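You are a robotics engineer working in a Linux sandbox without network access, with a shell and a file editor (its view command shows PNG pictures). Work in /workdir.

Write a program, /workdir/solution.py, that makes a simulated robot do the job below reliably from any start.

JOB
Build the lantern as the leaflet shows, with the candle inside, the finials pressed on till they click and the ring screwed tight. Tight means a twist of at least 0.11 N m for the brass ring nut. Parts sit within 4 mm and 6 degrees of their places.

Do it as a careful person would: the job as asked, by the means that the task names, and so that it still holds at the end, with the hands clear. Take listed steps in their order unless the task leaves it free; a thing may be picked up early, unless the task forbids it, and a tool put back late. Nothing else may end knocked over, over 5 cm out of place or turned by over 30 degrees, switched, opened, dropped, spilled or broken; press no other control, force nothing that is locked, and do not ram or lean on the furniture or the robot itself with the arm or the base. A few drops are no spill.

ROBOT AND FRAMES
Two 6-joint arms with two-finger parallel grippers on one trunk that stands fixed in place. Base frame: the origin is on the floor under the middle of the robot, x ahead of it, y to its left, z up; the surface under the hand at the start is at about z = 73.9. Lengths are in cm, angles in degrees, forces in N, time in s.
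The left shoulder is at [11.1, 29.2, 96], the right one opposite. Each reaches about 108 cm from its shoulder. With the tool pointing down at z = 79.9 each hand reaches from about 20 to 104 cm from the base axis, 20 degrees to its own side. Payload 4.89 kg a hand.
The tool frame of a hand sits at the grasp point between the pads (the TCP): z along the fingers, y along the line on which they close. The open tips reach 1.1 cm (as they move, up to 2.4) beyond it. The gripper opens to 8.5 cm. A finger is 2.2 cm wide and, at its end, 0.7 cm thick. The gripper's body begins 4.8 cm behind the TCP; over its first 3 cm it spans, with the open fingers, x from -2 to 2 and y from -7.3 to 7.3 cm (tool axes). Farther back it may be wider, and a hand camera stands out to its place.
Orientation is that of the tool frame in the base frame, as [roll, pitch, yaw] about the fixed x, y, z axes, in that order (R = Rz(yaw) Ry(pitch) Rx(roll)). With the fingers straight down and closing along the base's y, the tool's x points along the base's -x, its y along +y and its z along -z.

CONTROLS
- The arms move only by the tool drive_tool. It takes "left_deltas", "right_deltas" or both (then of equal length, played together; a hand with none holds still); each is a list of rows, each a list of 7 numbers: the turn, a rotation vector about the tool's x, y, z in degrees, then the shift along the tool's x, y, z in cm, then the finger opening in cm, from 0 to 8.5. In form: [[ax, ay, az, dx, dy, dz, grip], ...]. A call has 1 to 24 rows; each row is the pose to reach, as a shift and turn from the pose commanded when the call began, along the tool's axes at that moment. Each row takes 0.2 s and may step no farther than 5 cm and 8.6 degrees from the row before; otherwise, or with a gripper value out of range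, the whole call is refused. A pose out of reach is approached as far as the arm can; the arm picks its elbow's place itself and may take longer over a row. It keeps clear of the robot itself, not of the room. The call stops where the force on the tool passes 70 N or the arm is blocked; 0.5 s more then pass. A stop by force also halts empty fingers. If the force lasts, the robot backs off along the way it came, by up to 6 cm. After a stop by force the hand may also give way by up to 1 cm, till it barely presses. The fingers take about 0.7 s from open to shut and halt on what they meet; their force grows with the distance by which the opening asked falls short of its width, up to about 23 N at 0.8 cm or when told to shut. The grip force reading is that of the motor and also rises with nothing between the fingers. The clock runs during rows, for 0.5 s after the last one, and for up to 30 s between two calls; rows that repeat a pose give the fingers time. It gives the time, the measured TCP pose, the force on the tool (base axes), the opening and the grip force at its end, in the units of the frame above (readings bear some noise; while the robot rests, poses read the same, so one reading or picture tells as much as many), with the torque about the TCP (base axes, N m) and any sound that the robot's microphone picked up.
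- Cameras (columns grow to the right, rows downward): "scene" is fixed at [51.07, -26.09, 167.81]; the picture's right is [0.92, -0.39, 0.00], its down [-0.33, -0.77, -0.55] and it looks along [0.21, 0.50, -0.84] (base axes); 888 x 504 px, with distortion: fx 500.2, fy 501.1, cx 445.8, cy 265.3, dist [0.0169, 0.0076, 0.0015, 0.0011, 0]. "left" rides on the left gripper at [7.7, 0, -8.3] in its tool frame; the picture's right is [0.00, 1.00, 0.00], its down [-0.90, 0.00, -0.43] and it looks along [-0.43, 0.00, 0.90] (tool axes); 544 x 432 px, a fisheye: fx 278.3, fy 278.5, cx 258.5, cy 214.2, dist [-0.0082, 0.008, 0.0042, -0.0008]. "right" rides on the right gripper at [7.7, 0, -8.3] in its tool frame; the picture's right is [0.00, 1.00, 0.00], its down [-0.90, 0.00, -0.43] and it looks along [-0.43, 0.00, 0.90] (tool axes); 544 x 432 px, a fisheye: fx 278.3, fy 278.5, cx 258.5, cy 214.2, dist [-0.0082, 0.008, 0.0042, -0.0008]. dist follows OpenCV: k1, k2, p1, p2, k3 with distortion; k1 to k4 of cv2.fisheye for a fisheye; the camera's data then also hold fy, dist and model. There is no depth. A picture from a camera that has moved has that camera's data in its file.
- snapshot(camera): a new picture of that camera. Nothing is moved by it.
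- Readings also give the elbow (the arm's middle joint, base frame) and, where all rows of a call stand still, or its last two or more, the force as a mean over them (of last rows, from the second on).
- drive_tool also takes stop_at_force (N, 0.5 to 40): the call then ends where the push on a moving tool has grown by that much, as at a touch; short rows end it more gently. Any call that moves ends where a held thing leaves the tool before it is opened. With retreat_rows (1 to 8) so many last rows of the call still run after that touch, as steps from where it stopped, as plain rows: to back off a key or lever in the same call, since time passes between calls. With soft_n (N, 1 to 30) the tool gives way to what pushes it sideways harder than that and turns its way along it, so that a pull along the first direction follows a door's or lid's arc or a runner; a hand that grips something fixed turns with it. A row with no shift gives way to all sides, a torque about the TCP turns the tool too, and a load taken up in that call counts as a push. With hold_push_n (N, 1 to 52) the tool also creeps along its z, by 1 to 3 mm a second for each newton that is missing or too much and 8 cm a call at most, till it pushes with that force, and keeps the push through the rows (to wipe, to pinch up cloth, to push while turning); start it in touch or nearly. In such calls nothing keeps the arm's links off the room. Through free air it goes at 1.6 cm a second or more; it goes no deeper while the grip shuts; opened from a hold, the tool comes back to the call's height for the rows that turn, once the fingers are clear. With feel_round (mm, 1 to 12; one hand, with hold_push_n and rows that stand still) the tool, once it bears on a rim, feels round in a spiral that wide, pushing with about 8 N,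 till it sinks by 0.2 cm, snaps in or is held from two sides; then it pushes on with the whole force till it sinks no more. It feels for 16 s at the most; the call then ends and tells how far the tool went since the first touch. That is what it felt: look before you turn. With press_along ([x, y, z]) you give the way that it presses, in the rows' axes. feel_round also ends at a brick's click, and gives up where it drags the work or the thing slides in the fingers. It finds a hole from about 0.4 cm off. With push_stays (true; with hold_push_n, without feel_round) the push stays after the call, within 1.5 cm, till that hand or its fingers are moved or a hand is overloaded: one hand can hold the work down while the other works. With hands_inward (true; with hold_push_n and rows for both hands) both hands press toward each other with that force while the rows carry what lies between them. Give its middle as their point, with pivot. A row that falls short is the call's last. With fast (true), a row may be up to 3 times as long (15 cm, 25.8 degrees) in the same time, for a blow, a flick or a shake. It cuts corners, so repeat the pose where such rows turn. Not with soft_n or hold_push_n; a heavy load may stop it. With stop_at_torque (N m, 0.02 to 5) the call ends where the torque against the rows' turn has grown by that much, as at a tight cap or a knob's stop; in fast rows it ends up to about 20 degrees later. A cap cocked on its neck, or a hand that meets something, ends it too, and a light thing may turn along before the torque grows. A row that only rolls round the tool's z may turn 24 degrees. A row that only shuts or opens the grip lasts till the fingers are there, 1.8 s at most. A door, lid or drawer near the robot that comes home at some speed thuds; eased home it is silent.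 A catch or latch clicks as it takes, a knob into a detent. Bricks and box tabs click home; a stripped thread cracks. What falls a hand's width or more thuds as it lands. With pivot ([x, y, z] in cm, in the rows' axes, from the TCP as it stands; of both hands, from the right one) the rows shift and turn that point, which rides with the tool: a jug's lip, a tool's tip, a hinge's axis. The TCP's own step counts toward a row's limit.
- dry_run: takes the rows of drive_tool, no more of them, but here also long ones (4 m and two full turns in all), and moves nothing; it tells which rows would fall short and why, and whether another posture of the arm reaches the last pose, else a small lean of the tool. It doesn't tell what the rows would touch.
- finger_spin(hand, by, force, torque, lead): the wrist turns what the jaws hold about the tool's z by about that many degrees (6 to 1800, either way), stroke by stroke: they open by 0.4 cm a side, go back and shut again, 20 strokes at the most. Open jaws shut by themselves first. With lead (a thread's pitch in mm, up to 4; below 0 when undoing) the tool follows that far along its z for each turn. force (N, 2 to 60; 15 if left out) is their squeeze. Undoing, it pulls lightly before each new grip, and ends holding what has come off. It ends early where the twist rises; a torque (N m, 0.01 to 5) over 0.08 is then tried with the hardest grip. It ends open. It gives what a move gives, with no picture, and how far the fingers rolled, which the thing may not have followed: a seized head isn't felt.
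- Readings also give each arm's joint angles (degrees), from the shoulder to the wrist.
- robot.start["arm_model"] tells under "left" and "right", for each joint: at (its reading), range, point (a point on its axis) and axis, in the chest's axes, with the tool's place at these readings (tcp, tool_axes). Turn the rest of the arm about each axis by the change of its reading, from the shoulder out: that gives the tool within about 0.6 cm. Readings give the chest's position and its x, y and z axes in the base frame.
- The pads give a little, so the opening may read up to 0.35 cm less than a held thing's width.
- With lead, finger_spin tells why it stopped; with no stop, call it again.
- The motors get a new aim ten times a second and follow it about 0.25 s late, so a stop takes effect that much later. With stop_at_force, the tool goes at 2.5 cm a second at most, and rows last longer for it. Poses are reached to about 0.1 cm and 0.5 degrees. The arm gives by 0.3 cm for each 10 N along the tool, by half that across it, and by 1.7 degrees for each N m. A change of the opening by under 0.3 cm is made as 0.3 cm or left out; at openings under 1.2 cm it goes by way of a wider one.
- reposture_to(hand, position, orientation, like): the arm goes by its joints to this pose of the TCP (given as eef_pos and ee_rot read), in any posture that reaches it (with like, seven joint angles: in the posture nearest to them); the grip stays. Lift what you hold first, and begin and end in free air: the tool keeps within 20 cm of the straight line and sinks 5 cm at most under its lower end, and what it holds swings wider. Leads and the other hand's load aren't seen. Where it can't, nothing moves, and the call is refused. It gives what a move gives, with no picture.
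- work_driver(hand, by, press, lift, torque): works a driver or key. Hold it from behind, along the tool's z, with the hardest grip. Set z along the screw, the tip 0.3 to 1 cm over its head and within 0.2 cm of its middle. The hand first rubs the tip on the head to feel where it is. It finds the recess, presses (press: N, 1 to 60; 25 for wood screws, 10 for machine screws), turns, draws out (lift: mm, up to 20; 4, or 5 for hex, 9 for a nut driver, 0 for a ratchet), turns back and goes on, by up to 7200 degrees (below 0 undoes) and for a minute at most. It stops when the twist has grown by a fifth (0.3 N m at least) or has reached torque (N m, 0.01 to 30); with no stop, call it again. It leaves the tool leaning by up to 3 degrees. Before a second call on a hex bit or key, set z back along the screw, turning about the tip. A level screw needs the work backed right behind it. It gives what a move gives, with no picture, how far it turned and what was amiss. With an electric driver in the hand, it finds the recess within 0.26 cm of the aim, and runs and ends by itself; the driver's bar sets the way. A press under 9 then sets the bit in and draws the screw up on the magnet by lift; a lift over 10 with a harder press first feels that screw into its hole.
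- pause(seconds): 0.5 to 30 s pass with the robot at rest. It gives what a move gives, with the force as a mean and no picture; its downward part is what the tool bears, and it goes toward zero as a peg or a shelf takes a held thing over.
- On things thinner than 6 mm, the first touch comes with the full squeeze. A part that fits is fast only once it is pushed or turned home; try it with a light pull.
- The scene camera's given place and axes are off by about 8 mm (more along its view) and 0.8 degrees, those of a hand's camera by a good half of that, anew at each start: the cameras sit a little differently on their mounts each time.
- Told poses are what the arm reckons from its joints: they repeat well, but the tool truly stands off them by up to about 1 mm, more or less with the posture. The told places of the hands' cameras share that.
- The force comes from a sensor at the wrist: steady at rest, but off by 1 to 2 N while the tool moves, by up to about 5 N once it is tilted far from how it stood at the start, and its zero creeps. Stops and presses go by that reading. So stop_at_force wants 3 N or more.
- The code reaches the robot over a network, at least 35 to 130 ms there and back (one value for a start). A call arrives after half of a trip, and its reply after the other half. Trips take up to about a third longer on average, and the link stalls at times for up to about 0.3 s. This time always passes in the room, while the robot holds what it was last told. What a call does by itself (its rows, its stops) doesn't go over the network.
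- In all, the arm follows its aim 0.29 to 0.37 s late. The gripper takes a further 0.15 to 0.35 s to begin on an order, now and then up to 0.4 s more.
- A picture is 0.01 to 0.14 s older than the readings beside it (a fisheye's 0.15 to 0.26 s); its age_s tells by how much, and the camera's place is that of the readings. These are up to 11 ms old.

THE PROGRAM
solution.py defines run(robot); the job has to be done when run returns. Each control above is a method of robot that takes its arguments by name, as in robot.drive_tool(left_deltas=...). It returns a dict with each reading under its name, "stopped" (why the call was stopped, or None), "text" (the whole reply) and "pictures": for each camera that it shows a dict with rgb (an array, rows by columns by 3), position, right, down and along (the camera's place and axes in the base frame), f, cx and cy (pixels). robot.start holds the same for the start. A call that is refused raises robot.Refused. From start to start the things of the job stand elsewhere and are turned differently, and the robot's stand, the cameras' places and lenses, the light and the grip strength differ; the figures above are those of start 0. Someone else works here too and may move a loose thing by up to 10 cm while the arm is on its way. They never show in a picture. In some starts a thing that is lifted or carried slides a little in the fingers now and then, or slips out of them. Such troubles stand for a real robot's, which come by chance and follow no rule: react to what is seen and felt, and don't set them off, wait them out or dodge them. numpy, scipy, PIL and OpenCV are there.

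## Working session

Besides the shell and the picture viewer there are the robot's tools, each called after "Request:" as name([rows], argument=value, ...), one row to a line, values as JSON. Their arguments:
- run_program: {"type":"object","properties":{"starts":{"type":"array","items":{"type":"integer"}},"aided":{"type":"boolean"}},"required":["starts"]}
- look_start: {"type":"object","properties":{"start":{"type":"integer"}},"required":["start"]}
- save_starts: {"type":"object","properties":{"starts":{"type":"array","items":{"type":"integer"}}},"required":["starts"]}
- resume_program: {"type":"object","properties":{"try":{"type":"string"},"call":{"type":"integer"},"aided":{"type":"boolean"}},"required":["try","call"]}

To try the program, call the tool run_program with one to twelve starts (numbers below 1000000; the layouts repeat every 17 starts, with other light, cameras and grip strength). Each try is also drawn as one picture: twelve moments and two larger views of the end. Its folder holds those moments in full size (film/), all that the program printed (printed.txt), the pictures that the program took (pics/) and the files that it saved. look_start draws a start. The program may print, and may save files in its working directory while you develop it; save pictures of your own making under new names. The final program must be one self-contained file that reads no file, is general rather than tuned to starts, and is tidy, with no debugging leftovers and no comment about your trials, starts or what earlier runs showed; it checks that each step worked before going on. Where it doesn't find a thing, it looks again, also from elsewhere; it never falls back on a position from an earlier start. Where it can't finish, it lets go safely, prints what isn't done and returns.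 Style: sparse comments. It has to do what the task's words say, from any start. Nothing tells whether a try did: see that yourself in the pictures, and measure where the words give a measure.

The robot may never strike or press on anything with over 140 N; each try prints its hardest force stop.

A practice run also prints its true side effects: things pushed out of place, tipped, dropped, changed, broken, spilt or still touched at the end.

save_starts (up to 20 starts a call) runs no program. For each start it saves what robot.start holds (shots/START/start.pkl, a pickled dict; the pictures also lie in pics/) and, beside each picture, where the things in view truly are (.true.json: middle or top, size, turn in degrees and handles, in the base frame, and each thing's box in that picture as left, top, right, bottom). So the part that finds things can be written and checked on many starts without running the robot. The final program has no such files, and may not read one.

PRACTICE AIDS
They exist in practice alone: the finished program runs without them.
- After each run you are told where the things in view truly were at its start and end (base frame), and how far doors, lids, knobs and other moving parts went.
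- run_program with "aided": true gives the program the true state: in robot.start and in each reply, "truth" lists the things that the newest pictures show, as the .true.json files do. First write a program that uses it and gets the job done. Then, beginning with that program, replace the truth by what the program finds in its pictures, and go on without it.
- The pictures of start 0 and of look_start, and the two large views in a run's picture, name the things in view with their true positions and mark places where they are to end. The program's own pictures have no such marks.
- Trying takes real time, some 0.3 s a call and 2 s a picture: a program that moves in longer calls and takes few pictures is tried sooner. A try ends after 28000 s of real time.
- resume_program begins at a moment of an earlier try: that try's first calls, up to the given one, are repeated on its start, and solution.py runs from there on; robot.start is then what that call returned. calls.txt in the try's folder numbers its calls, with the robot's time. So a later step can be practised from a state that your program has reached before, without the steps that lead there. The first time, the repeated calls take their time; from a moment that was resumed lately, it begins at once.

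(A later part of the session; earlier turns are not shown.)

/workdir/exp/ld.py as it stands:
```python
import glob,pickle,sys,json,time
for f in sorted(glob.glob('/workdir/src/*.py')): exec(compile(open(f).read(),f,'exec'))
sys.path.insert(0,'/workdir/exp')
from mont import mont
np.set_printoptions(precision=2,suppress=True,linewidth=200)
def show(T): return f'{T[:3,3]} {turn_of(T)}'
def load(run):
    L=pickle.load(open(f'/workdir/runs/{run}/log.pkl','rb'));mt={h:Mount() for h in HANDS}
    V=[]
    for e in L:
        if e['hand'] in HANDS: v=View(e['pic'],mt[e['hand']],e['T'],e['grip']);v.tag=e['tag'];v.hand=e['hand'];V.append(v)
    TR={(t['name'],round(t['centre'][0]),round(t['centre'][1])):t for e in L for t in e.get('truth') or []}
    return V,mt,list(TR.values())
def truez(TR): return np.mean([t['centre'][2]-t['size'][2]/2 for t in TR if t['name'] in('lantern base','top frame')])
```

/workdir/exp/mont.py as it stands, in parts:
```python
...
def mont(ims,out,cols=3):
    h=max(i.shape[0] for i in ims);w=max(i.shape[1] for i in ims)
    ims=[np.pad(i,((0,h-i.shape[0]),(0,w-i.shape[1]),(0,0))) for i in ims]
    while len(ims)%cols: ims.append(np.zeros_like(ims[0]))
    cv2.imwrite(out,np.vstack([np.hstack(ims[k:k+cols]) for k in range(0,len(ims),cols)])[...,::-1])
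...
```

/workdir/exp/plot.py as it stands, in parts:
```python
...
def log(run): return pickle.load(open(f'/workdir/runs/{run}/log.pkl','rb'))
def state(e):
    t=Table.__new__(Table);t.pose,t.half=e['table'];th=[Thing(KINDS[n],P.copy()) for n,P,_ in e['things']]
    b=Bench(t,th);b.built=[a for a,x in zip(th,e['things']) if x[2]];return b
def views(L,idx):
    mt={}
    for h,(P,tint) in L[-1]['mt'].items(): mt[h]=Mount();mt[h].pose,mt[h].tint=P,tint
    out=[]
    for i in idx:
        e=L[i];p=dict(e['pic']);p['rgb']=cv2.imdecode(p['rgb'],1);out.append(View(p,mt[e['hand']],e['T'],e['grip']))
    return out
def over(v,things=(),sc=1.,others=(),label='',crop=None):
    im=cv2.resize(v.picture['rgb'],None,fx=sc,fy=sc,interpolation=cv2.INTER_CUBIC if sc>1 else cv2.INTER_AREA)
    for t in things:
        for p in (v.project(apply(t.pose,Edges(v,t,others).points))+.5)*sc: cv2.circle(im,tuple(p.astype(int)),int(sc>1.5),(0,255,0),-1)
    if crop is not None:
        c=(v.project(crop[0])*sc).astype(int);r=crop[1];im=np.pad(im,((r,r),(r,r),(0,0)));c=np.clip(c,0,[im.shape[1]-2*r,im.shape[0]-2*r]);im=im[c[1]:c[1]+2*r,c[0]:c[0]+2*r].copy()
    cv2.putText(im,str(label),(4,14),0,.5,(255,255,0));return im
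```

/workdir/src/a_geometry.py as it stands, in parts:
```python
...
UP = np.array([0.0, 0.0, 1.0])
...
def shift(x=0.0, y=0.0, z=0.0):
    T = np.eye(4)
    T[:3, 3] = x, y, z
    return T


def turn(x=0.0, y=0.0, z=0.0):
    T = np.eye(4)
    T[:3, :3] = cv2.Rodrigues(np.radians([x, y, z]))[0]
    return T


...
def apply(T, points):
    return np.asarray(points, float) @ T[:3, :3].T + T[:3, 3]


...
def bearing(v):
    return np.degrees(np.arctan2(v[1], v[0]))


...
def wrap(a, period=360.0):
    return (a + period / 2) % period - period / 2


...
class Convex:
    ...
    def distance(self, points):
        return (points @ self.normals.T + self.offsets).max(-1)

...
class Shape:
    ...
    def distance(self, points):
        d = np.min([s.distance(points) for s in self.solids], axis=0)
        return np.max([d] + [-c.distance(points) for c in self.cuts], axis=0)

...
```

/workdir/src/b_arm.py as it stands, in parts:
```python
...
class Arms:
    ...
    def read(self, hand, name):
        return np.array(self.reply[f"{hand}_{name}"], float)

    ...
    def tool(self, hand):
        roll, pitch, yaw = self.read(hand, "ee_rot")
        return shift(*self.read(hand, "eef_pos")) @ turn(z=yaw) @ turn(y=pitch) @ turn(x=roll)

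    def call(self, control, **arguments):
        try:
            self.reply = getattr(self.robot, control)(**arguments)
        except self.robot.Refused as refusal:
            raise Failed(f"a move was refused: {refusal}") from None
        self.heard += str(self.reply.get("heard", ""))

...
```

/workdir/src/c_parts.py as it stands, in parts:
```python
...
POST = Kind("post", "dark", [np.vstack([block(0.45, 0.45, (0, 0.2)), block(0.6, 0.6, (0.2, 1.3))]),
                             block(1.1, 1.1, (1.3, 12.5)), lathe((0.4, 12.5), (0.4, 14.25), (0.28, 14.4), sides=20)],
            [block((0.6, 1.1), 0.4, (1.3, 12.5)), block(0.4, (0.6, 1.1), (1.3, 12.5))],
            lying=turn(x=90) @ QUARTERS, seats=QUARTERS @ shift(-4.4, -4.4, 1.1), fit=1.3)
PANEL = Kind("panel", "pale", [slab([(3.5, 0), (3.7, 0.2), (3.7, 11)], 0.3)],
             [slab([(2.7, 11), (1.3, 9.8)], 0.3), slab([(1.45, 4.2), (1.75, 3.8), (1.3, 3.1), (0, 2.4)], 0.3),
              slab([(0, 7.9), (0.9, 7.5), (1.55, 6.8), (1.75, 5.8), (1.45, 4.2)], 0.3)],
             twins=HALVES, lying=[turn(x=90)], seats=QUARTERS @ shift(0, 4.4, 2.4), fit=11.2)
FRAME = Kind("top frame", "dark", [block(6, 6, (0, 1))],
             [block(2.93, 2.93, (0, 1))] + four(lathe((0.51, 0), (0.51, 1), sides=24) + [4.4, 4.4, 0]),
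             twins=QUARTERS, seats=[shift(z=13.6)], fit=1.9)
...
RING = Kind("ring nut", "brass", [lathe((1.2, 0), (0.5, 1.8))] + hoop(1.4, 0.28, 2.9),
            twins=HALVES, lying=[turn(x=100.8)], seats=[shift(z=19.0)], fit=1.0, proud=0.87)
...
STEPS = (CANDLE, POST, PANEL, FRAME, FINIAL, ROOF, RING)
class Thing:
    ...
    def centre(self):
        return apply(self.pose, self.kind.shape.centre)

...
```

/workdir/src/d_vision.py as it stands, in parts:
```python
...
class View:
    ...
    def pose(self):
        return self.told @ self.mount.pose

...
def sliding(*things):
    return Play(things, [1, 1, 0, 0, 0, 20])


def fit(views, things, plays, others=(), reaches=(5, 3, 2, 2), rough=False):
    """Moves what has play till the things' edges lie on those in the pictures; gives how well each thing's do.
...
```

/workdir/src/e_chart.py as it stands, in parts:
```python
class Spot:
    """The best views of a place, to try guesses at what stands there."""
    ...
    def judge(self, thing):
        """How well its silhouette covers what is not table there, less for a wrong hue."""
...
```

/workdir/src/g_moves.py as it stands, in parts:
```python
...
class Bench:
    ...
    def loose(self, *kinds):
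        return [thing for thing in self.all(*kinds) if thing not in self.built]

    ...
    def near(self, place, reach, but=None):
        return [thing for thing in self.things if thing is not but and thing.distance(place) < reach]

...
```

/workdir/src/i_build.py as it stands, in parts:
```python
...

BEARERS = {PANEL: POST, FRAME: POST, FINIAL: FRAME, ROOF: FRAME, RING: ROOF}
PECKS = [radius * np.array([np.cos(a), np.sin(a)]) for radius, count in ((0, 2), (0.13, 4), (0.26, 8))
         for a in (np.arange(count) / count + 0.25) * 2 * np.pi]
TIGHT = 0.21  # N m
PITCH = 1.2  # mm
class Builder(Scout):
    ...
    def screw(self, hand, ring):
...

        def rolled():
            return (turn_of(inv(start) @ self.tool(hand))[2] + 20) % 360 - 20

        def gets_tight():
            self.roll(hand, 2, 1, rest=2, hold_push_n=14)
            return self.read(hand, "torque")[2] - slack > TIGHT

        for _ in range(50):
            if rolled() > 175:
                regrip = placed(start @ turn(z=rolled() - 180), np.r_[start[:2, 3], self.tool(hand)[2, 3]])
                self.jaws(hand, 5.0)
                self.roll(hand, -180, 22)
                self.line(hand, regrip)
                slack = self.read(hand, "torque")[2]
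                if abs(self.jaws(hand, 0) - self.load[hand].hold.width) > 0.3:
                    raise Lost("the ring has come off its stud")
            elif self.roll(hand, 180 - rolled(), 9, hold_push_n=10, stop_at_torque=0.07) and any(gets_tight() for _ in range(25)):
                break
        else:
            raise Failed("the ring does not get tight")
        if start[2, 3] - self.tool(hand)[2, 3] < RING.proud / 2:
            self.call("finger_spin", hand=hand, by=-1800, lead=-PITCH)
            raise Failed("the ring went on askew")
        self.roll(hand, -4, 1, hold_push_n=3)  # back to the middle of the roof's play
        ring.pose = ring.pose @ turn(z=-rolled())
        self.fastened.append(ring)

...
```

```bash
cd /workdir && cat src/h_scout.py; cat exp/dev.py exp/mk.sh exp/s.py exp/m.sh exp/res2.py exp/x2.py
```

```text
# ---------------------------------------------------------------- finding things

class Lost(Failed):
    """A thing is not where it was."""


class Scout(Arms):
    """Moves the arms about and keeps track of what is on the table."""

    def __init__(self, robot):
        super().__init__(robot)
        self.mounts = collections.defaultdict(Mount)
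        self.load, self.grooved = {}, set()
        self.bench = Bench(Table([self.view(*item) for item in robot.start["pictures"].items()], TABLE_HEIGHT), [])
        self.home, self.parked = {hand: self.home_of(hand) for hand in HANDS}, set()

    def home_of(self, hand):
        q = np.array([[pan, -12, 112, 100, 90, 0] for pan in range(-15, 50, 5)], float)
        return q[arm_boxes(hand, q)[0].clearance(self.bench.table.boxes() + self.bench.clutter(), 4.0).argmax()]

    def view(self, camera, picture):
        if camera in HANDS:
            return View(picture, self.mounts[camera], self.tool(camera), self.width(camera))
        view = View(picture, self.mounts[camera])
        for hand in HANDS:
            body = self.body(hand)
            for pose, half, pad in zip(body.poses, body.halves, body.pads):
                view.blank(view.open_area, apply(pose, block(*half + pad)))
        return view

    def snap(self, hand):
        return self.view(hand, self.robot.snapshot(camera=hand)["pictures"][hand])

    def body(self, hand, pad=0.0):
        q = self.joints(hand)[None]
        boxes = arm_boxes(hand, q)[0] + self.carried(hand).at(tool_at(hand, q))
        return Boxes(boxes.poses[0], boxes.halves, boxes.pads + pad)

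    def carried(self, hand):
        width = round(self.width(hand), 1)
        if hand in self.load:
            return fingers(width, width).boxes + self.load[hand].part.kind.shape.boxes.at(inv(self.load[hand].grip))
        return fingers(width, self.grip[hand]).boxes

    def space(self, hand):
        clutter = self.bench.clutter(*[move.part for move in self.load.values()])
        return Space(hand, self.bench.table, clutter + self.body(HANDS[hand == "left"], 1.0))

    def travel(self, hand, q, rest=0):
        if np.isnan(q).any():
            raise Failed(f"the {hand} arm does not reach")
        self.parked.discard(hand)
        self.follow(hand, self.space(hand).route(self.joints(hand), q, self.carried(hand)), rest)

    def park(self, *hands):
        for hand in hands:
            if hand not in self.parked:
                self.travel(hand, self.home[hand])
                self.parked.add(hand)

    def go(self, hand, pose):
        self.park(HANDS[hand == "left"])
        self.travel(hand, joints_for(hand, pose), rest=1)

    def look(self, target, distance, earlier=(), hands=HANDS, novelty=3.0, upright=18.0):
        """A list with a view of the target, unlike the earlier ones, if a hand can take one."""
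        sight = unit([-0.15, 0, 1])
        poses = aimed(LEANINGS, LENS + distance * sight, target)
        cost = (angle(poses[:, :3, :3] @ sight, -UP) / upright) ** 2
        for view in earlier:
            cost += novelty * (np.exp(-(gap(poses, view.tool)[1] / 45) ** 2)
                               + np.exp(-(angle(poses[:, 2, :3], view.tool[2, :3]) / 25) ** 2) / 2)
        for hand in sorted(set(hands) - set(self.load), key=lambda h: span(h, shift(*target)) + 12 * (h in self.parked)):
            self.park(HANDS[hand == "left"])
            q = joints_for(hand, poses)
            for best in self.space(hand).best(q, cost + effort(q, self.joints(hand)) + strain(q), fingers(0, WIDE_OPEN).boxes):
                self.travel(hand, q[best], rest=1)
                if self.grip[hand] < WIDE_OPEN:
                    self.jaws(hand, WIDE_OPEN)
                return [self.snap(hand)]
        return []

    def circle(self, target, distance, count, **how):
        views = []
        for _ in range(count):
            views += self.look(target, distance, views, novelty=5, **how)
        return views

    def sweep(self, hand):
        """Views of the hand's side of the table."""
        table, views = self.bench.table, []
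        for depth, side in ((14, -3), (36, -3), (36, -1), (14, -1), (14, 1), (36, 1), (36, 3), (14, 3)):
            place = table.pose @ shift(depth - table.half[0], 0.24 * side * table.half[1])
            if hand == min(HANDS, key=lambda h: span(h, place)):
                views += self.look(place[:3, 3], 40, views, [hand], novelty=2)
        return views

    def survey(self):
        """Finds the large things, and by them the table's height and how the cameras sit; then the rest."""
        views = self.sweep("right") + self.sweep("left")
        for closer in (("left", "right"), ()):
            table = Table(views, TABLE_HEIGHT)
            chart, groups = Chart(views, table), []
            for kind in (LEAFLET, BASE, *RACKS, FRAME):
                for thing in chart.guesses(kind)[:1]:
                    chart.explain(thing)
                    groups.append([thing] + [Thing(RACKS[kind], thing.pose @ slot) for slot in kind.seats if kind in RACKS])
            marks = [group[0].pose for group in groups if group[0].kind in (BASE, FRAME, POST_RACK)] or [table.pose]
            for hand in closer:
                mark = min(marks, key=lambda pose: span(hand, pose))
                views += self.circle(mark[:3, 3] + 2 * UP, 28.5, 4, hands=[hand])
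        things = calibrate(views, table, groups, [self.mounts[hand] for hand in HANDS])
        self.bench = Bench(Table(views, table.height), things)
        if BASE in self.bench.missing():
            raise Failed("the base is not in sight")
        self.search(views)

    def search(self, views, kinds=STEPS):
        """Takes stock from these views, and looks further while a thing of these kinds is missing."""
        def missing():
            return [kind for kind in self.bench.missing() if kind in kinds]

        for widely in (False, True):
            if widely and missing():
                views = self.sweep("right") + self.sweep("left")
                track(self.bench, views)
            chart = find_resting(self.bench, views, 0.52)
            for kind in missing():
                places = [*Traces(views, self.bench.table, self.bench.things, kind).places(), *chart.blind_spots()[:4 * widely]]
                for place in places:
                    if kind in missing():
                        close = self.circle(place, 28, 5, upright=28)
                        find_resting(self.bench, close, 0.48)
                    if kind in missing():
                        find_fallen(self.bench, close, kind, 0.55)
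        self.find_grooves(views)

    def review(self):
        """Takes stock of all the loose parts anew."""
        views = self.sweep("right") + self.sweep("left")
        track(self.bench, views)
        for thing in self.bench.loose(*STEPS):
            self.bench.things.remove(thing)
        self.search(views)

    def find_grooves(self, views):
        for post in [post for post in self.bench.loose(POST) if post not in self.grooved]:
            for _ in range(4):
                signs = groove_signs(views, post, self.bench.near(post.centre, 15))
                if np.diff(np.sort(signs))[-1] > 5:
                    break
                views = views + self.circle(apply(post.pose, [0, 0, 11]), 24, 2, upright=35)
            post.pose = post.pose @ QUARTERS[signs.argmax()]
            self.grooved.add(post)


def calibrate(views, table, groups, mounts):
    things = sum(groups, [])
    marks = [thing for thing in things if thing.kind is not LEAFLET]
    plays = [sliding(*group) for group in groups] + [Play([mount], [0.6] * 6, np.eye(4)) for mount in mounts]
    plays.append(Play(things + [table], [0, 0, 2, 0, 0, 0], np.eye(4)))
    fit(views, marks, plays, things, (16, 14, 12, 10, 8, 6, 4, 4), rough=True)
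    for thing in things:
        if thing.kind is LEAFLET:
            fit(views, [thing], [sliding(thing)], things, (12, 8, 6, 4), rough=True)
        if thing.kind is BASE:
            turn_to_fit(views, [thing], things)
    fit(views, marks, plays, things, (3, 2, 2, 2))
    return things


def turn_to_fit(views, group, others):
    """Gives a group the quarter turn about its first thing that suits the views best."""
    quarter, merits = group[0].pose @ QUARTERS[1] @ inv(group[0].pose), []
    for count in range(8):
        if count < 4:
            merits.append(support([Edges(view, thing, others) for view in views for thing in group]))
        elif count - 4 == np.argmax(merits):
            return
        for thing in group:
            thing.pose = quarter @ thing.pose


def track(bench, views):
    """Follows the lantern and the racks, and strikes out the parts that the views show to be gone."""
    for group in bench.groups():
        first, others = group[0], [thing for thing in bench.things if thing not in group]
        spot = Spot(views, first.centre, others)
        if spot.shows_gone(first):
            for guess in Chart(views, bench.table, others).guesses(first.kind)[:1]:
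                for thing in group[::-1]:
                    thing.pose = guess.pose @ inv(first.pose) @ thing.pose
                fit(spot.views, [first], [sliding(*group)], bench.things, (12, 8, 6, 4), rough=True)
                turn_to_fit(spot.views, group, bench.things)
        if len(spot.views) > 1:
            fit(spot.views, group, [sliding(*group)], bench.things, (8, 6, 4, 3), rough=True)
            fit(spot.views, group, [sliding(*group)], bench.things, (3, 2))
    for thing in bench.loose(*STEPS):
        if Spot(views, thing.centre, [other for other in bench.things if other is not thing]).shows_gone(thing):
            bench.things.remove(thing)


def find_resting(bench, views, least):
    """Enters the missing things that rest on the table or in their racks."""
    for kind in bench.missing():
        for slot in bench.free_slots(kind):
            thing = Thing(kind, slot)
            merit = Spot(views, thing.centre, bench.things).rate(thing, Play([thing], [0.2, 0.2, 0, 2, 2, 3], slot), (3, 2))
            if merit > 0.55 and kind in bench.missing():
                bench.things.append(thing)
    chart, tried = Chart(views, bench.table, bench.things), []
    while bench.missing() and (patches := [patch for patch in chart.patches() if patch[0] not in tried]):
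        tried += [window for window, _ in patches]
        found = [Spot(views, middle + UP, bench.things).identify(chart, window, bench.missing()) for window, middle in patches]
        for merit, thing in sorted(found, key=lambda pair: -pair[0]):
            if thing and merit > least + 0.045 * thing.kind.shape.radius and thing.kind in bench.missing():
                bench.things.append(thing)
                chart.explain(thing)
    return chart


def find_fallen(bench, views, kind, least):
    """Enters a missing thing that lies on or leans against others."""
    traces, found = Traces(views, bench.table, bench.things, kind), [(least, None)]
    for place in traces.places():
        spot = Spot(views, place, bench.near(place, 20))
        for thing in itertools.islice(traces.guesses(place), 10):
            found.append((spot.rate(thing, Play([thing], [1, 1, 1, 15, 15, 15])), thing))
    if thing := max(found, key=lambda pair: pair[0])[1]:
        bench.things.append(thing)


import pickle, time, traceback, sys
LOG=[];TRUTH={}
np.set_printoptions(precision=2,suppress=True,linewidth=200)
def _sh(T): return f'{T[:3,3]}{turn_of(T).round(1)}'
def _wrap(cls,name,after=None,before=None):
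    old=getattr(cls,name)
    def new(s,*a,**k):
        c=before(s,*a,**k) if before else None
        r=old(s,*a,**k)
        if after: after(s,r,c,*a,**k)
        return r
    setattr(cls,name,new)
def _state(s): return dict(things=[(t.kind.name,t.pose.copy(),t in s.bench.built) for t in s.bench.things],table=(s.bench.table.pose.copy(),s.bench.table.half),mt={h:(m.pose.copy(),m.tint) for h,m in s.mounts.items()},load={h:(s.bench.things.index(m.part),m.grip) for h,m in s.load.items() if m.part in s.bench.things})
class _Robot:
    def __init__(s,r): s.r=r;s.n=0;s.start=r.start;s.Refused=r.Refused;s.truth=None
    def __getattr__(s,k):
        def f(**kw):
            r=getattr(s.r,k)(**kw);s.n+=1
            if k=='snapshot':
                s.truth=r.get('truth')
                for t in s.truth or []: TRUTH[t['name'],round(t['centre'][0]/2),round(t['centre'][1]/2)]=t
            return r
        return f
def _snap(s,v,c,hand):
    tag=sys._getframe(2).f_code.co_name;p=dict(v.picture);p['rgb']=cv2.imencode('.png',p['rgb'])[1]
    LOG.append(dict(tag=tag,hand=hand,pic=p,T=v.tool,grip=v.opening,truth=s.robot.truth,call=s.robot.n,**_state(s)))
    if tag!='look': print(f'  #{len(LOG)-1}',end='')
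_wrap(Scout,'snap',_snap)
def _drive(s,r,c,hand,poses,rest=0,**k):
    if k and (r or k.get('stop_at_force') not in(4,6)) or s.reply.get('heard'): print(f"   c{s.robot.n} {','.join(x[5:12]+str(v) for x,v in k.items())} {'STOP' if r else ''} d{s.tool(hand)[:3,3]-poses[-1][:3,3]} z{s.tool(hand)[2,3]:.2f} F{s.read(hand,'wrist_force').round(0)} M{s.read(hand,'torque')[2]} w{s.width(hand)} {s.reply.get('heard','')}")
_wrap(Arms,'drive',_drive)
_wrap(Builder,'pick',lambda s,r,c,m:r or print('  replan'),lambda s,m:print(f"\nMOVE t{s.reply['time_s']} c{s.robot.n} {m.part.kind.name} {m.hand} cost {m.cost:.1f} lean {angle((m.part.pose@m.twin@m.grip)[:3,2],-UP):.0f}/{angle((m.goal@m.grip)[:3,2],-UP):.0f} {m.part.centre.round()}->{m.goal[:3,3].round()} {'' if m.seats else 'relay'}"))
_fit=fit;MER=[];FITS=[]
def fit(*a,**k): r=_fit(*a,**k);MER.append(np.round(r,2));FITS.append(a[1]);return r
_wrap(Builder,'check_place',lambda s,r,c,v,p:print('  place',p.centre-c[0],gap(p.pose,c[1])[1].round(1),MER[-1]),lambda s,v,p:(p.centre,p.pose))
_wrap(Builder,'check_grip',lambda s,r,c,v,h:print('  grip',_sh(shift(z=-1.8)@inv(s.load[h].grip)@c@shift(z=1.8)),MER[-1]),lambda s,v,h:s.load[h].grip)
_wrap(Builder,'check_seat',lambda s,r,c,v,g:print('  lantern',g.pose[:3,3]-c[0][:3,3],gap(g.pose,c[0])[1].round(1),max(MER[c[1]]),MER[-1].min()),lambda s,v,g:(g.pose,len(MER)))
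def _aid(s,r,c):
    for p in s.bench.all(POST):
        x=[t for t in TRUTH.values() if t['name']=='grooved post' and norm(t['centre']-p.centre)<2]
        if x: p.pose=p.pose@QUARTERS[round(wrap(x[0]['yaw']-bearing(p.pose[:3,0]))/90)%4]
_seated=seated
def seated(v,p,o):
    r=_seated(v,p,o);q=FITS[-1][0].pose;print('  seated',r,MER[-1],q[:3,3]-p.pose[:3,3],gap(q,p.pose)[1].round(1));return r
_wrap(Scout,'search',lambda s,r,c,*a,**k:print('SEARCHED',s.reply['time_s'],len(LOG),'missing',[k.name for k in s.bench.missing()]))
_wrap(Bench,'rehearse',lambda s,r,c,site:print('site',site[:2,3].round(),round(r)))
_wrap(Spot,'rate',lambda s,r,c,t,*a:r>.45 and print('  rate',t.kind.name,t.centre.round(1),t.pose[:3,2],round(r,2)))
_wrap(Spot,'identify',lambda s,r,c,*a:r[0]>.4 and len(LOG)>16 and print('  ident',r[1].kind.name,r[1].centre.round(1),r[1].pose[2,2].round(1),round(r[0],2)))
_run=run
def run(robot):
    if 'truth' in robot.start: pass
    try: _run(_Robot(robot))
    except Exception: traceback.print_exc(file=sys.stdout)
    print('END cpu',round(time.process_time()))
    pickle.dump(LOG,open('log.pkl','wb'));print(' '*3000)
cd /workdir; (cat src/*.py; echo; echo "AID=${1:-0}"; cat exp/dev.py $2) > solution.py; python -c "import solution"
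import sys,re,glob
for d in sorted(glob.glob(f'/workdir/runs/{sys.argv[1]}_*'),key=lambda s:int(s.split('start')[1])):
    t=open(d+'/printed.txt').read();out=[]
    for m in t.split('\nMOVE ')[1:]:
        w=m.split();n=m.count(' grip [');rel='relay' in m.split('\n')[0]
        k={'post':'P','panel':'N','top':'F','finial':'f','ring':'R','roof':'O','candle':'C','base':'B'}[w[2]]
        sb=re.findall(r'Setback: (.*)\.',m)
        out.append(k+('~' if rel else '')+(str(n) if n>1 else '')+''.join(f'<{x[-22:]}>' for x in sb[:2])+('!' if 'thud' in m else ''))
    print(d.split('start')[1],' '.join(out)[:int(sys.argv[2]) if len(sys.argv)>2 else 330],'|',*re.findall(r'Not done.*|.*not finished.*|\w*Error.*',t),*re.findall(r'MOVE t(\d+)',t)[-1:])
# run, move number(s) (1-based), max lines
sh /workdir/exp/p.sh $1 ${4:-120} | awk -v n=" $2 " '/^MOVE/{c++} index(n," "c" ")' | sed 's/at_forc/f/; s/ M-\?0\.[0-9]*//' | head -${3:-30} | tr '\n' '|' | sed 's/| lantern/ L/g; s/| c/ c/g' | tr '|' '\n'
# several "run:pic" states at once; the one whose tool pose matches is taken
import sys,pickle,base64
S=[]
for item in sys.argv[1].split():
    run,i=item.split(':');e=pickle.load(open(f'/workdir/runs/{run}/log.pkl','rb'))[int(i)]
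    S.append({k:e[k] for k in('things','table','mt','hand','load','T')});print(item,'call',e['call'],e['tag'])
open('/workdir/exp/_res.py','w').write(f'''
import base64
STS=pickle.loads(base64.b64decode({base64.b64encode(pickle.dumps(S))!r}))
def _init(s,robot):
    robot.start=robot.pause(seconds=.5)
    Arms.__init__(s,robot);s.mounts=collections.defaultdict(Mount);s.load={{}};s.grooved=set()
    ST=min(STS,key=lambda st:gap(st['T'],s.tool(st['hand']))[0]);s.hand=ST['hand']
    for h,(P,t) in ST['mt'].items(): s.mounts[h].pose,s.mounts[h].tint=P,t
    K={{k.name:k for k in (BASE,LEAFLET,*RACKS,*STEPS)}}
    t=Table.__new__(Table);t.pose,t.half=ST['table'];s.bench=Bench(t,[]);s.home={{h:s.home_of(h) for h in HANDS}};s.parked=set()
    th=s.bench.things=[Thing(K[n],P) for n,P,_ in ST['things']];s.bench.built=[a for a,x in zip(th,ST['things']) if x[2]]
    for h,(k,g) in ST['load'].items():
        p=th[k];s.g0=p.pose@g;now=s.tool(h)@inv(g);s.grip[h]=0
        goals=[shift(z=p.kind.proud)@s.bench.base.pose@x@w for x in p.kind.seats for w in p.kind.twins]
        s.load[h]=Move(0,p,h,HOLDS[p.kind][0],g,None,min(goals,key=lambda G:sum(gap(G,now))),True)
Scout.__init__=_init
def _sv(s):
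    s.grooved=set(s.bench.things);s.fastened=[t for t in s.bench.built if t.kind is FINIAL]
Scout.survey=_sv
if any(x[2] for x in STS[0]['things']): Bench.best_site=lambda s:s.base.pose;Bench.next_clearing=lambda s,x:None
'''+(open(sys.argv[2]).read() if len(sys.argv)>2 else ''))
Arms.drive=Arms.drive.__closure__[2].cell_contents
THREAD=[(0,0,1.0,6),(-.45,0,.8,6),(-.45,0,.4,6),(-.45,0,0,6),(-.45,0,0,6),(0,0,0,6),(.45,0,0,6),(.45,0,0,6),(.45,0,-.4,3),(.45,0,-.8,0),(0,0,-1,0),(0,.2,-1,0),(0,.45,-1,0),(0,.45,-1,0),(0,.15,-1,0),(0,-.15,-1,0),(0,-.45,-1,0),(0,-.45,-1,0),(0,0,-1,0),(0,0,-1.5,0)]
def _run(robot):
    b=Builder(robot);h=b.hand;b.grasp=b.g0;m=b.load[h];seat=Thing(PANEL,m.goal)
    v=b.snap(h);b.check_grip(v,h);b.check_seat(v,seat)
    def posts():
        robot.snapshot(camera=h)
        return ' '.join(f"{apply(inv(seat.pose),t['centre']).round(1)}t{t['tilt']}" for t in robot.truth if t['name']=='grooved post' and norm(t['centre']-seat.centre)<6)
    print(posts())
    for a,c in [(0,0),(0,.25),(0,-.25),(.15,.2),(-.15,-.2),(-.15,.3),(.15,-.3),(0,0)]:
        g=b.load[h].grip
        P=[seat.pose@shift(a+x,c+y,11.2+z)@turn(y=t)@g for x,y,z,t in THREAD]
        b.line(h,seat.pose@shift(a,c,13.4)@g,1.0)
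        r=b.drive(h,P,stop_at_force=4)
        print(a,c,'STOP' if r else 'in',(inv(seat.pose)@b.tool(h)@inv(g))[:3,3],posts(),end=' | ')
        b.rise(h,5);b.line(h,seat.pose@shift(0,3,14.5)@g,rest=1);print(posts());b.check_grip(b.snap(h),h)
```

```bash
cd /workdir && python - <<'E'
import re
p='src/i_build.py';s=open(p).read()
def rep(a,b):
    global s
    assert s.count(a)==1,(s.count(a),a)
    s=s.replace(a,b)
rep('BEARERS = {PANEL: POST, FRAME: POST,','BEARERS = {FRAME: POST,')
rep('''TIGHT = 0.21''','''# A panel finds its grooves one corner after the other, then sways to shake itself in.
THREADING = [shift(x, y, z) @ turn(y=tilt) for x, y, z, tilt in (
    (0, 0, 1, 6), (-0.45, 0, 0.8, 6), (-0.45, 0, 0.4, 6), (-0.45, 0, 0, 6), (-0.45, 0, 0, 6), (0, 0, 0, 6),
    (0.45, 0, 0, 6), (0.45, 0, 0, 6), (0.45, 0, -0.4, 3), (0.45, 0, -0.8, 0), (0, 0, -1, 0), (0, 0.2, -1, 0),
    (0, 0.45, -1, 0), (0, 0.45, -1, 0), (0, 0.15, -1, 0), (0, -0.15, -1, 0), (0, -0.45, -1, 0), (0, -0.45, -1, 0),
    (0, 0, -1, 0), (0, 0, -1.5, 0))]
TIGHT = 0.21''')
rep('''        if start[2, 3] - self.tool(hand)[2, 3] < RING.proud / 2:
            self.call("finger_spin", hand=hand, by=-1800, lead=-PITCH)
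''','''        if strokes < 8:
            self.call("finger_spin", hand=hand, by=-1080, lead=-PITCH)
''')
rep('''        for _ in range(50):
            if rolled()''','''        for strokes in range(50):
            if rolled()''')
open(p,'w').write(s)
E
python exp/s.py 025; cat exp/t14.py exp/t18.py exp/plot.py
```

```text
1 B~<e brought to its place> C P P<st is not where it was> P P<st is not where it was> P<st is not where it was> P<st is not where it was> P<st is not where it was> P<st is not where it was> P<st is not where it was> P<st is not where it was> P<st is not where it was> P<st is not where it was> P<st is not where it was> P<st is not | Not done: ['1 x top frame to place', '4 x finial to place', '1 x roof to place', '1 x ring nut to place'] 2447
2 C P P P<ped out of the fingers> P P N N<ped out of the fingers> N2 N6 N6 F14<p frame does not go in> F14<p frame does not go in> F14<p frame does not go in> F10<se is not where it was><e brought to its place> F14<p frame does not go in><e brought to its place> F14<p frame does not go in> F4<se is not where it was><e brought to i | Not done: ['1 x top frame to place', '4 x finial to place', '1 x roof to place', '1 x ring nut to place'] 2082
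3 C~ B~ C P P P P4<s askew in the fingers> P N N N2 N F f f f6 f~ f14< finial does not go in> f2<not stayed in its seat><e brought to its place> | Not done: ['1 x finial to place', '1 x roof to place', '1 x ring nut to place'] 902
4 B~ C P P P P N N2 N N F f2 f f3 f~ f O R~ R~ R<the ring went on askew><e brought to its place> R<ut is not where it was><e brought to its place> R<ut is not where it was><e brought to its place> | Not done: ['1 x ring nut to place'] 2441
5 O~ B~ C P P P P N9 N2 N6<se is not where it was><ck is not where it was>! N~ N~<el is not where it was><e brought to its place> | Not done: ['2 x panel to place', '1 x top frame to place', '4 x finial to place', '1 x roof to place', '1 x ring nut to place'] 1801
6 F~ B~ C P P P P N2 N N2 N F f<gers missed the finial> f f12 f f~ f O2 R~ R | Not done: [] 858
exec(open('/workdir/exp/plot.py').read())
ims=[]
for item in sys.argv[1].split():
    run,idx=item.split(':');L=log(run);idx=[int(x) for x in idx.split(',')]
    for i,v in zip(idx,views(L,idx)):
        b=state(L[i]);p=min(b.loose(*STEPS),key=lambda t:t.distance(v.tool[:3,3]-6*UP))
        B=Builder.__new__(Builder);B.bench=b;P0=p.pose
        try: B.check_place(v,p)
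        except Failed as e: print(i,e)
        print(i,round(support([Edges(v,p,b.things)]),2),p.centre-apply(P0,p.kind.shape.centre),round(bearing(P0[:3,2])),round(bearing(p.pose[:3,2])),p.pose[2,2].round(2))
        sc=float(sys.argv[2])
        for th in ([],[p]): ims.append(over(v,th,sc,b.things,i,(p.centre,int(sys.argv[3]))))
mont(ims,'v/a.png',int(sys.argv[4]))
exec(open('/workdir/exp/plot.py').read())
ims=[]
for item in sys.argv[1].split():
    run,idx=item.split(':');L=log(run);idx=[int(x) for x in idx.split(',')]
    for k,v in zip(idx,views(L,idx)):
        b=state(L[k]);h=L[k]['hand'];i,g=L[k]['load'][h];part=b.things[i]
        B=Builder.__new__(Builder);B.bench=b;B.tool=lambda h:v.tool;B.grasp=part.pose@g;B.load={h:Move(0,part,h,None,g,None,None,True)}
        try: B.check_grip(v,h)
        except Failed as e: print(k,e)
        N=v.tool@inv(g);print(k,part.centre-apply(N,part.kind.shape.centre),part.pose[:3,2],round(support([Edges(v,part,b.things)]),2))
        ims.append(over(v,[part],float(sys.argv[2]),b.things,k,(apply(v.tool,[0,0,1.8]),int(sys.argv[3]))))
mont(ims,'v/a.png',int(sys.argv[4]))
exec(open('/workdir/exp/ld.py').read())
KINDS={k.name:k for k in (BASE,LEAFLET,*RACKS,*STEPS)}
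def world(s):
    F=pickle.load(open('/workdir/exp/found.pkl','rb'))[s]
    t=Table.__new__(Table);t.pose,t.half=F['table']
    return t,[Thing(KINDS[n],P) for n,P in F['things']]
def draw(t,things,label='',S=3.2,extra=()):
    im=np.full((int(105*S),int(150*S),3),255,np.uint8)
    px=lambda p:np.c_[(90-p[:,1])*S,(135-p[:,0])*S]
    cv2.fillConvexPoly(im,cv2.convexHull(px(apply(t.pose,block(*t.half,0))).astype(np.int32)),(190,210,240))
    col=dict(dark=(90,40,20),pale=(220,170,60),white=(255,255,255),brass=(255,0,0),oak=(150,120,80))
    for a in sorted(things,key=lambda a:a.centre[2]):
        im[paint(im.shape[:2],a.kind,lambda c:px(apply(a.pose,c)))>0]=col[a.kind.colour]
    for a in extra: cv2.polylines(im,[cv2.convexHull(px(apply(a.pose,a.kind.shape.corners)).astype(np.int32))],True,(0,160,0),1)
    for y in(-42,42): cv2.circle(im,tuple(px(np.array([[6,y]]))[0].astype(int)),int(87*S),(0,0,0),1)
    cv2.putText(im,str(label),(5,15),0,.5,(0,0,0));return im
if __name__=='__main__' and sys.argv[0].endswith('plot.py'):
    mont([draw(*world(s),s) for s in pickle.load(open('exp/found.pkl','rb'))],'v/a.png',4)
def log(run): return pickle.load(open(f'/workdir/runs/{run}/log.pkl','rb'))
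def state(e):
    t=Table.__new__(Table);t.pose,t.half=e['table'];th=[Thing(KINDS[n],P.copy()) for n,P,_ in e['things']]
    b=Bench(t,th);b.built=[a for a,x in zip(th,e['things']) if x[2]];return b
def views(L,idx):
    mt={}
    for h,(P,tint) in L[-1]['mt'].items(): mt[h]=Mount();mt[h].pose,mt[h].tint=P,tint
    out=[]
    for i in idx:
        e=L[i];p=dict(e['pic']);p['rgb']=cv2.imdecode(p['rgb'],1);out.append(View(p,mt[e['hand']],e['T'],e['grip']))
    return out
def over(v,things=(),sc=1.,others=(),label='',crop=None):
    im=cv2.resize(v.picture['rgb'],None,fx=sc,fy=sc,interpolation=cv2.INTER_CUBIC if sc>1 else cv2.INTER_AREA)
    for t in things:
        for p in (v.project(apply(t.pose,Edges(v,t,others).points))+.5)*sc: cv2.circle(im,tuple(p.astype(int)),int(sc>1.5),(0,255,0),-1)
    if crop is not None:
        c=(v.project(crop[0])*sc).astype(int);r=crop[1];im=np.pad(im,((r,r),(r,r),(0,0)));c=np.clip(c,0,[im.shape[1]-2*r,im.shape[0]-2*r]);im=im[c[1]:c[1]+2*r,c[0]:c[0]+2*r].copy()
    cv2.putText(im,str(label),(4,14),0,.5,(255,255,0));return im
```

```bash
cd /workdir && ls runs | tail -22 | tr '\n' ' '; for s in 3 4 6; do echo S$s; grep -A3 -E "^MOVE.*(finial|ring)" runs/025_*start$s/printed.txt | grep -E "MOVE|place" | cut -c1-130; done
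```

```text
017_start29 018_start0 018_start8 018_start9 019_start0 019_start8 019_start9 020_start8 021_start8 022_start8 023_start8 024_start8 025_start1 025_start2 025_start3 025_start4 025_start5 025_start6 026_start6 027_start3 028_start6 029_start5 S3
MOVE t593.7 c294 finial left cost 8.3 lean 41/72 [85. 23. 75.]->[75.  9. 89.] 
  #84  place [-0.06  0.26  0.  ] 20.1 [0.71]
  #85  place [ 0.   -0.04 -0.  ] 3.5 [0.67]
MOVE t635.1 c316 finial left cost 8.0 lean 33/80 [79. 36. 75.]->[75. 18. 89.] 
  #89  place [-0.09 -0.15 -0.  ] 2.5 [0.68]
MOVE t674.8 c336 finial left cost 8.7 lean 41/72 [75. 39. 75.]->[66.  9. 89.] 
  #93  place [-0.1  -0.19  0.  ] 1.8 [0.72]
MOVE t743.9 c378 finial left cost 13.7 lean 12/12 [97. 50. 75.]->[ 70. -14.  75.] relay
  #102  place [ 0.14  0.09 -0.  ] 25.2 [0.75]
  #103  place [-0.01  0.01 -0.  ] 1.3 [0.71]
MOVE t773.2 c391 finial right cost 8.0 lean 49/64 [ 69. -13.  75.]->[66. 17. 89.] 
  #104  place [-0.14  0.09  0.  ] 5.4 [0.79]
  #105  place [-0.02  0.08  0.  ] 16.3 [0.74]
  #106  place [-0.01 -0.02  0.  ] 19.2 [0.7]
MOVE t902.4 c479 finial right cost 6.7 lean 50/32 [ 69. -14.  75.]->[66. 17. 89.] 
  #126  place [0.08 0.13 0.  ] 0.7 [0.74]
S4
MOVE t442.4 c200 finial left cost 8.0 lean 41/72 [67. 54. 74.]->[74. 13. 88.] 
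  #51  place [ 0.17 -0.14 -0.  ] 5.5 [0.55]
  #52  place [0.02 0.05 0.  ] 2.2 [0.58]
MOVE t486.7 c225 finial left cost 9.0 lean 41/72 [72. 27. 74.]->[74.  5. 88.] 
  #57  place [-0.25  0.27  0.  ] 11.4 [0.62]
  #58  place [ 0.05 -0.04  0.  ] 3.5 [0.56]
MOVE t528.7 c247 finial left cost 10.6 lean 9/104 [77. 39. 74.]->[66. 14. 88.] 
  #62  place [0.22 0.1  0.  ] 0.9 [0.81]
MOVE t591.7 c282 finial left cost 12.3 lean 7/6 [74. 50. 74.]->[ 71. -13.  75.] relay
  #71  place [-0.02  0.19 -0.  ] 13.6 [0.82]
  #72  place [-0.   -0.01 -0.  ] 2.9 [0.82]
MOVE t626.4 c297 finial left cost 8.0 lean 49/64 [ 70. -13.  74.]->[65.  5. 88.] 
  #73  place [-0.34  0.06  0.  ] 9.8 [0.66]
  #74  place [-0.03  0.04 -0.  ] 15.7 [0.77]
  #75  place [ 0.28 -0.05  0.  ] 10.6 [0.68]
MOVE t700.9 c338 ring nut left cost 18.1 lean 9/9 [94. 48. 74.]->[ 70. -13.  74.] relay
  #83  place [ 0.05  0.02 -0.  ] 0.4 [0.71]
MOVE t731.1 c350 ring nut left cost 10.1 lean 45/56 [ 68. -14.  74.]->[ 68. -14.  75.] relay
  #84  place [-0.18  0.11 -0.  ] 1.8 [0.82]
MOVE t758.7 c362 ring nut left cost 3.5 lean 0/0 [ 68. -14.  76.]->[70.  9. 93.] 
  #85  place [-0.09  0.17  0.  ] 0.8 [0.82]
MOVE t2173.2 c1044 ring nut right cost 3.5 lean 0/0 [ 71. -19.  76.]->[70.  9. 93.] 
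Setback: no ring nut is found that can be brought to its place.
MOVE t2441.5 c1189 ring nut right cost 3.5 lean 0/0 [ 71. -19.  76.]->[70.  9. 93.] 
Setback: no ring nut is found that can be brought to its place.
S6
MOVE t484.0 c226 finial left cost 8.3 lean 41/72 [73. 32. 75.]->[ 83. -10.  89.] 
  #59  place [ 0.38  0.5  -0.  ] 16.0 [0.57]
  #60  place [-0.07  0.04 -0.  ] 2.0 [0.47]
MOVE t517.2 c244 finial left cost 10.2 lean 49/64 [76. 26. 75.]->[ 83. -10.  89.] 
  #65  place [0.01 0.05 0.  ] 8.8 [0.6]
  #66  place [0.09 0.03 0.  ] 7.2 [0.57]
  #67  place [-0.09 -0.    0.  ] 5.0 [0.59]
MOVE t570.4 c273 finial left cost 10.4 lean 41/72 [91. 62. 75.]->[82. -2. 89.] 
  #72  place [-0.22  0.03 -0.  ] 2.7 [0.77]
MOVE t664.5 c339 finial left cost 13.1 lean 34/80 [65. 56. 75.]->[ 74. -12.  89.] 
  #87  place [-0.35  0.08  0.  ] 4.4 [0.63]
MOVE t719.6 c366 finial left cost 13.7 lean 12/12 [74.  5. 75.]->[71. 16. 75.] relay
  #94  place [ 0.1  -0.04 -0.  ] 4.5 [0.71]
MOVE t749.1 c378 finial right cost 8.0 lean 49/64 [71. 15. 75.]->[73. -3. 89.] 
  #95  place [-0.03 -0.09  0.  ] 0.9 [0.64]
MOVE t828.9 c418 ring nut left cost 10.1 lean 36/65 [73. 51. 74.]->[73. 15. 75.] relay
  #103  place [-0.    0.08  0.  ] 1.1 [0.74]
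MOVE t858.0 c430 ring nut right cost 3.5 lean 0/0 [73. 15. 76.]->[78. -7. 94.] 
  #104  place [0.15 0.11 0.  ] 6.7 [0.59]
  #105  place [-0.07 -0.04  0.  ] 5.1 [0.7]
  #106  place [ 0.04 -0.01 -0.  ] 1.7 [0.68]
```

```bash
cd /workdir && cat > exp/t20.py <<'E'
exec(open('/workdir/exp/plot.py').read())
import time
ims=[]
for item in sys.argv[1].split():
    run,idx=item.split(':');L=log(run);idx=[int(x) for x in idx.split(',')]
    for i,v in zip(idx,views(L,idx)):
        b=state(L[i]);p=min(b.loose(*STEPS),key=lambda t:t.distance(v.tool[:3,3]-6*UP))
        others=b.near(p.centre,15,p);sp=Spot([v],p.centre,others);R=[];t0=time.time()
        y0=bearing(p.pose[:3,2])+90
        for k,rest in enumerate(p.kind.rests):
            for yaw in (range(0,360,45) if k else [0]):
                t=Thing(p.kind,shift(*p.centre[:2],b.table.height)@turn(z=y0+yaw)@shift(*-apply(rest,p.kind.shape.centre)[:2])@rest)
                pl=sliding(t);fit([v],[t],[pl],others,(10,8,5,4),rough=True)
                e,=fit([v],[t],[pl],others,(5,4,3,2));j=sp.judge(t)
                R.append((round(.5*e+.5*j,2),round(e,2),round(j,2),k,int(wrap(bearing(t.pose[:3,2])+90-y0)),t))
        R.sort(key=lambda r:-r[0]);U=[]
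        for r in R:
            if not any(u[3]==r[3] and abs(wrap(u[4]-r[4]))<15 for u in U): U.append(r)
        print(i,' '.join(f'{r[1]}/{r[2]}k{r[3]}y{r[4]}' for r in U[:4]),round(time.time()-t0,1))
        ims.append(over(v,[R[0][5]],2.4,b.things,i,(p.centre,70)))
mont(ims,'v/a.png',7)
E
python exp/t20.py "025_start3:84,89,93,102,104,105,106,126 025_start4:51,57,62,71,73,74,75 025_start6:59,65,72,87,94,95"
```

```text
84 0.89/0.93k1y-5 0.67/0.81k2y-2 0.65/0.82k2y175 0.58/0.77k1y-173 0.3
89 0.49/0.8k1y3 0.48/0.72k2y16 0.35/0.76k0y5 0.41/0.68k1y143 0.2
93 0.68/0.94k1y-6 0.52/0.79k2y-20 0.42/0.76k2y19 0.38/0.76k2y175 0.2
102 0.65/0.55k2y-27 0.55/0.5k1y-24 0.46/0.47k2y87 0.42/0.49k2y-162 0.2
104 0.92/0.96k1y-2 0.5/0.82k2y3 0.45/0.86k2y175 0.47/0.81k2y-21 0.3
105 0.91/0.96k1y-8 0.51/0.86k2y174 0.52/0.82k2y-7 0.52/0.73k1y-172 0.3
106 0.93/0.96k1y8 0.55/0.83k2y7 0.49/0.86k2y-175 0.5/0.79k2y-14 0.3
126 0.68/0.92k2y2 0.61/0.93k1y-171 0.61/0.91k2y175 0.59/0.9k2y157 0.3
51 0.6/0.86k1y-1 0.53/0.76k2y-18 0.46/0.73k1y-135 0.43/0.75k2y1 0.2
57 0.89/0.9k1y3 0.62/0.81k2y3 0.52/0.81k2y-179 0.44/0.83k0y-26 0.3
62 0.86/0.95k1y-1 0.69/0.92k2y1 0.6/0.82k1y174 0.58/0.83k0y-37 0.3
71 0.76/0.88k1y15 0.73/0.91k2y11 0.5/0.78k0y8 0.51/0.69k2y-101 0.3
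73 0.87/0.91k1y0 0.51/0.82k2y2 0.44/0.88k2y-179 0.43/0.83k0y-15 0.3
74 0.84/0.9k1y8 0.62/0.83k2y5 0.58/0.75k1y172 0.45/0.87k2y-175 0.3
75 0.85/0.91k1y-4 0.49/0.83k2y0 0.42/0.87k2y174 0.51/0.74k1y-176 0.2
59 0.74/0.86k1y131 0.69/0.86k1y-144 0.57/0.89k2y153 0.55/0.87k2y-154 0.3
65 0.92/0.92k1y9 0.55/0.8k2y10 0.48/0.82k0y-45 0.58/0.71k1y169 0.2
72 0.62/0.91k1y6 0.5/0.81k2y19 0.5/0.8k2y-10 0.42/0.78k1y137 0.3
87 0.7/0.94k1y-8 0.56/0.83k2y4 0.5/0.8k2y179 0.46/0.82k2y-19 0.3
94 0.68/0.93k1y3 0.48/0.89k1y-54 0.55/0.82k2y-155 0.49/0.88k2y-9 0.3
95 0.86/0.93k1y-10 0.52/0.8k2y0 0.48/0.79k0y8 0.45/0.82k2y170 0.2
```

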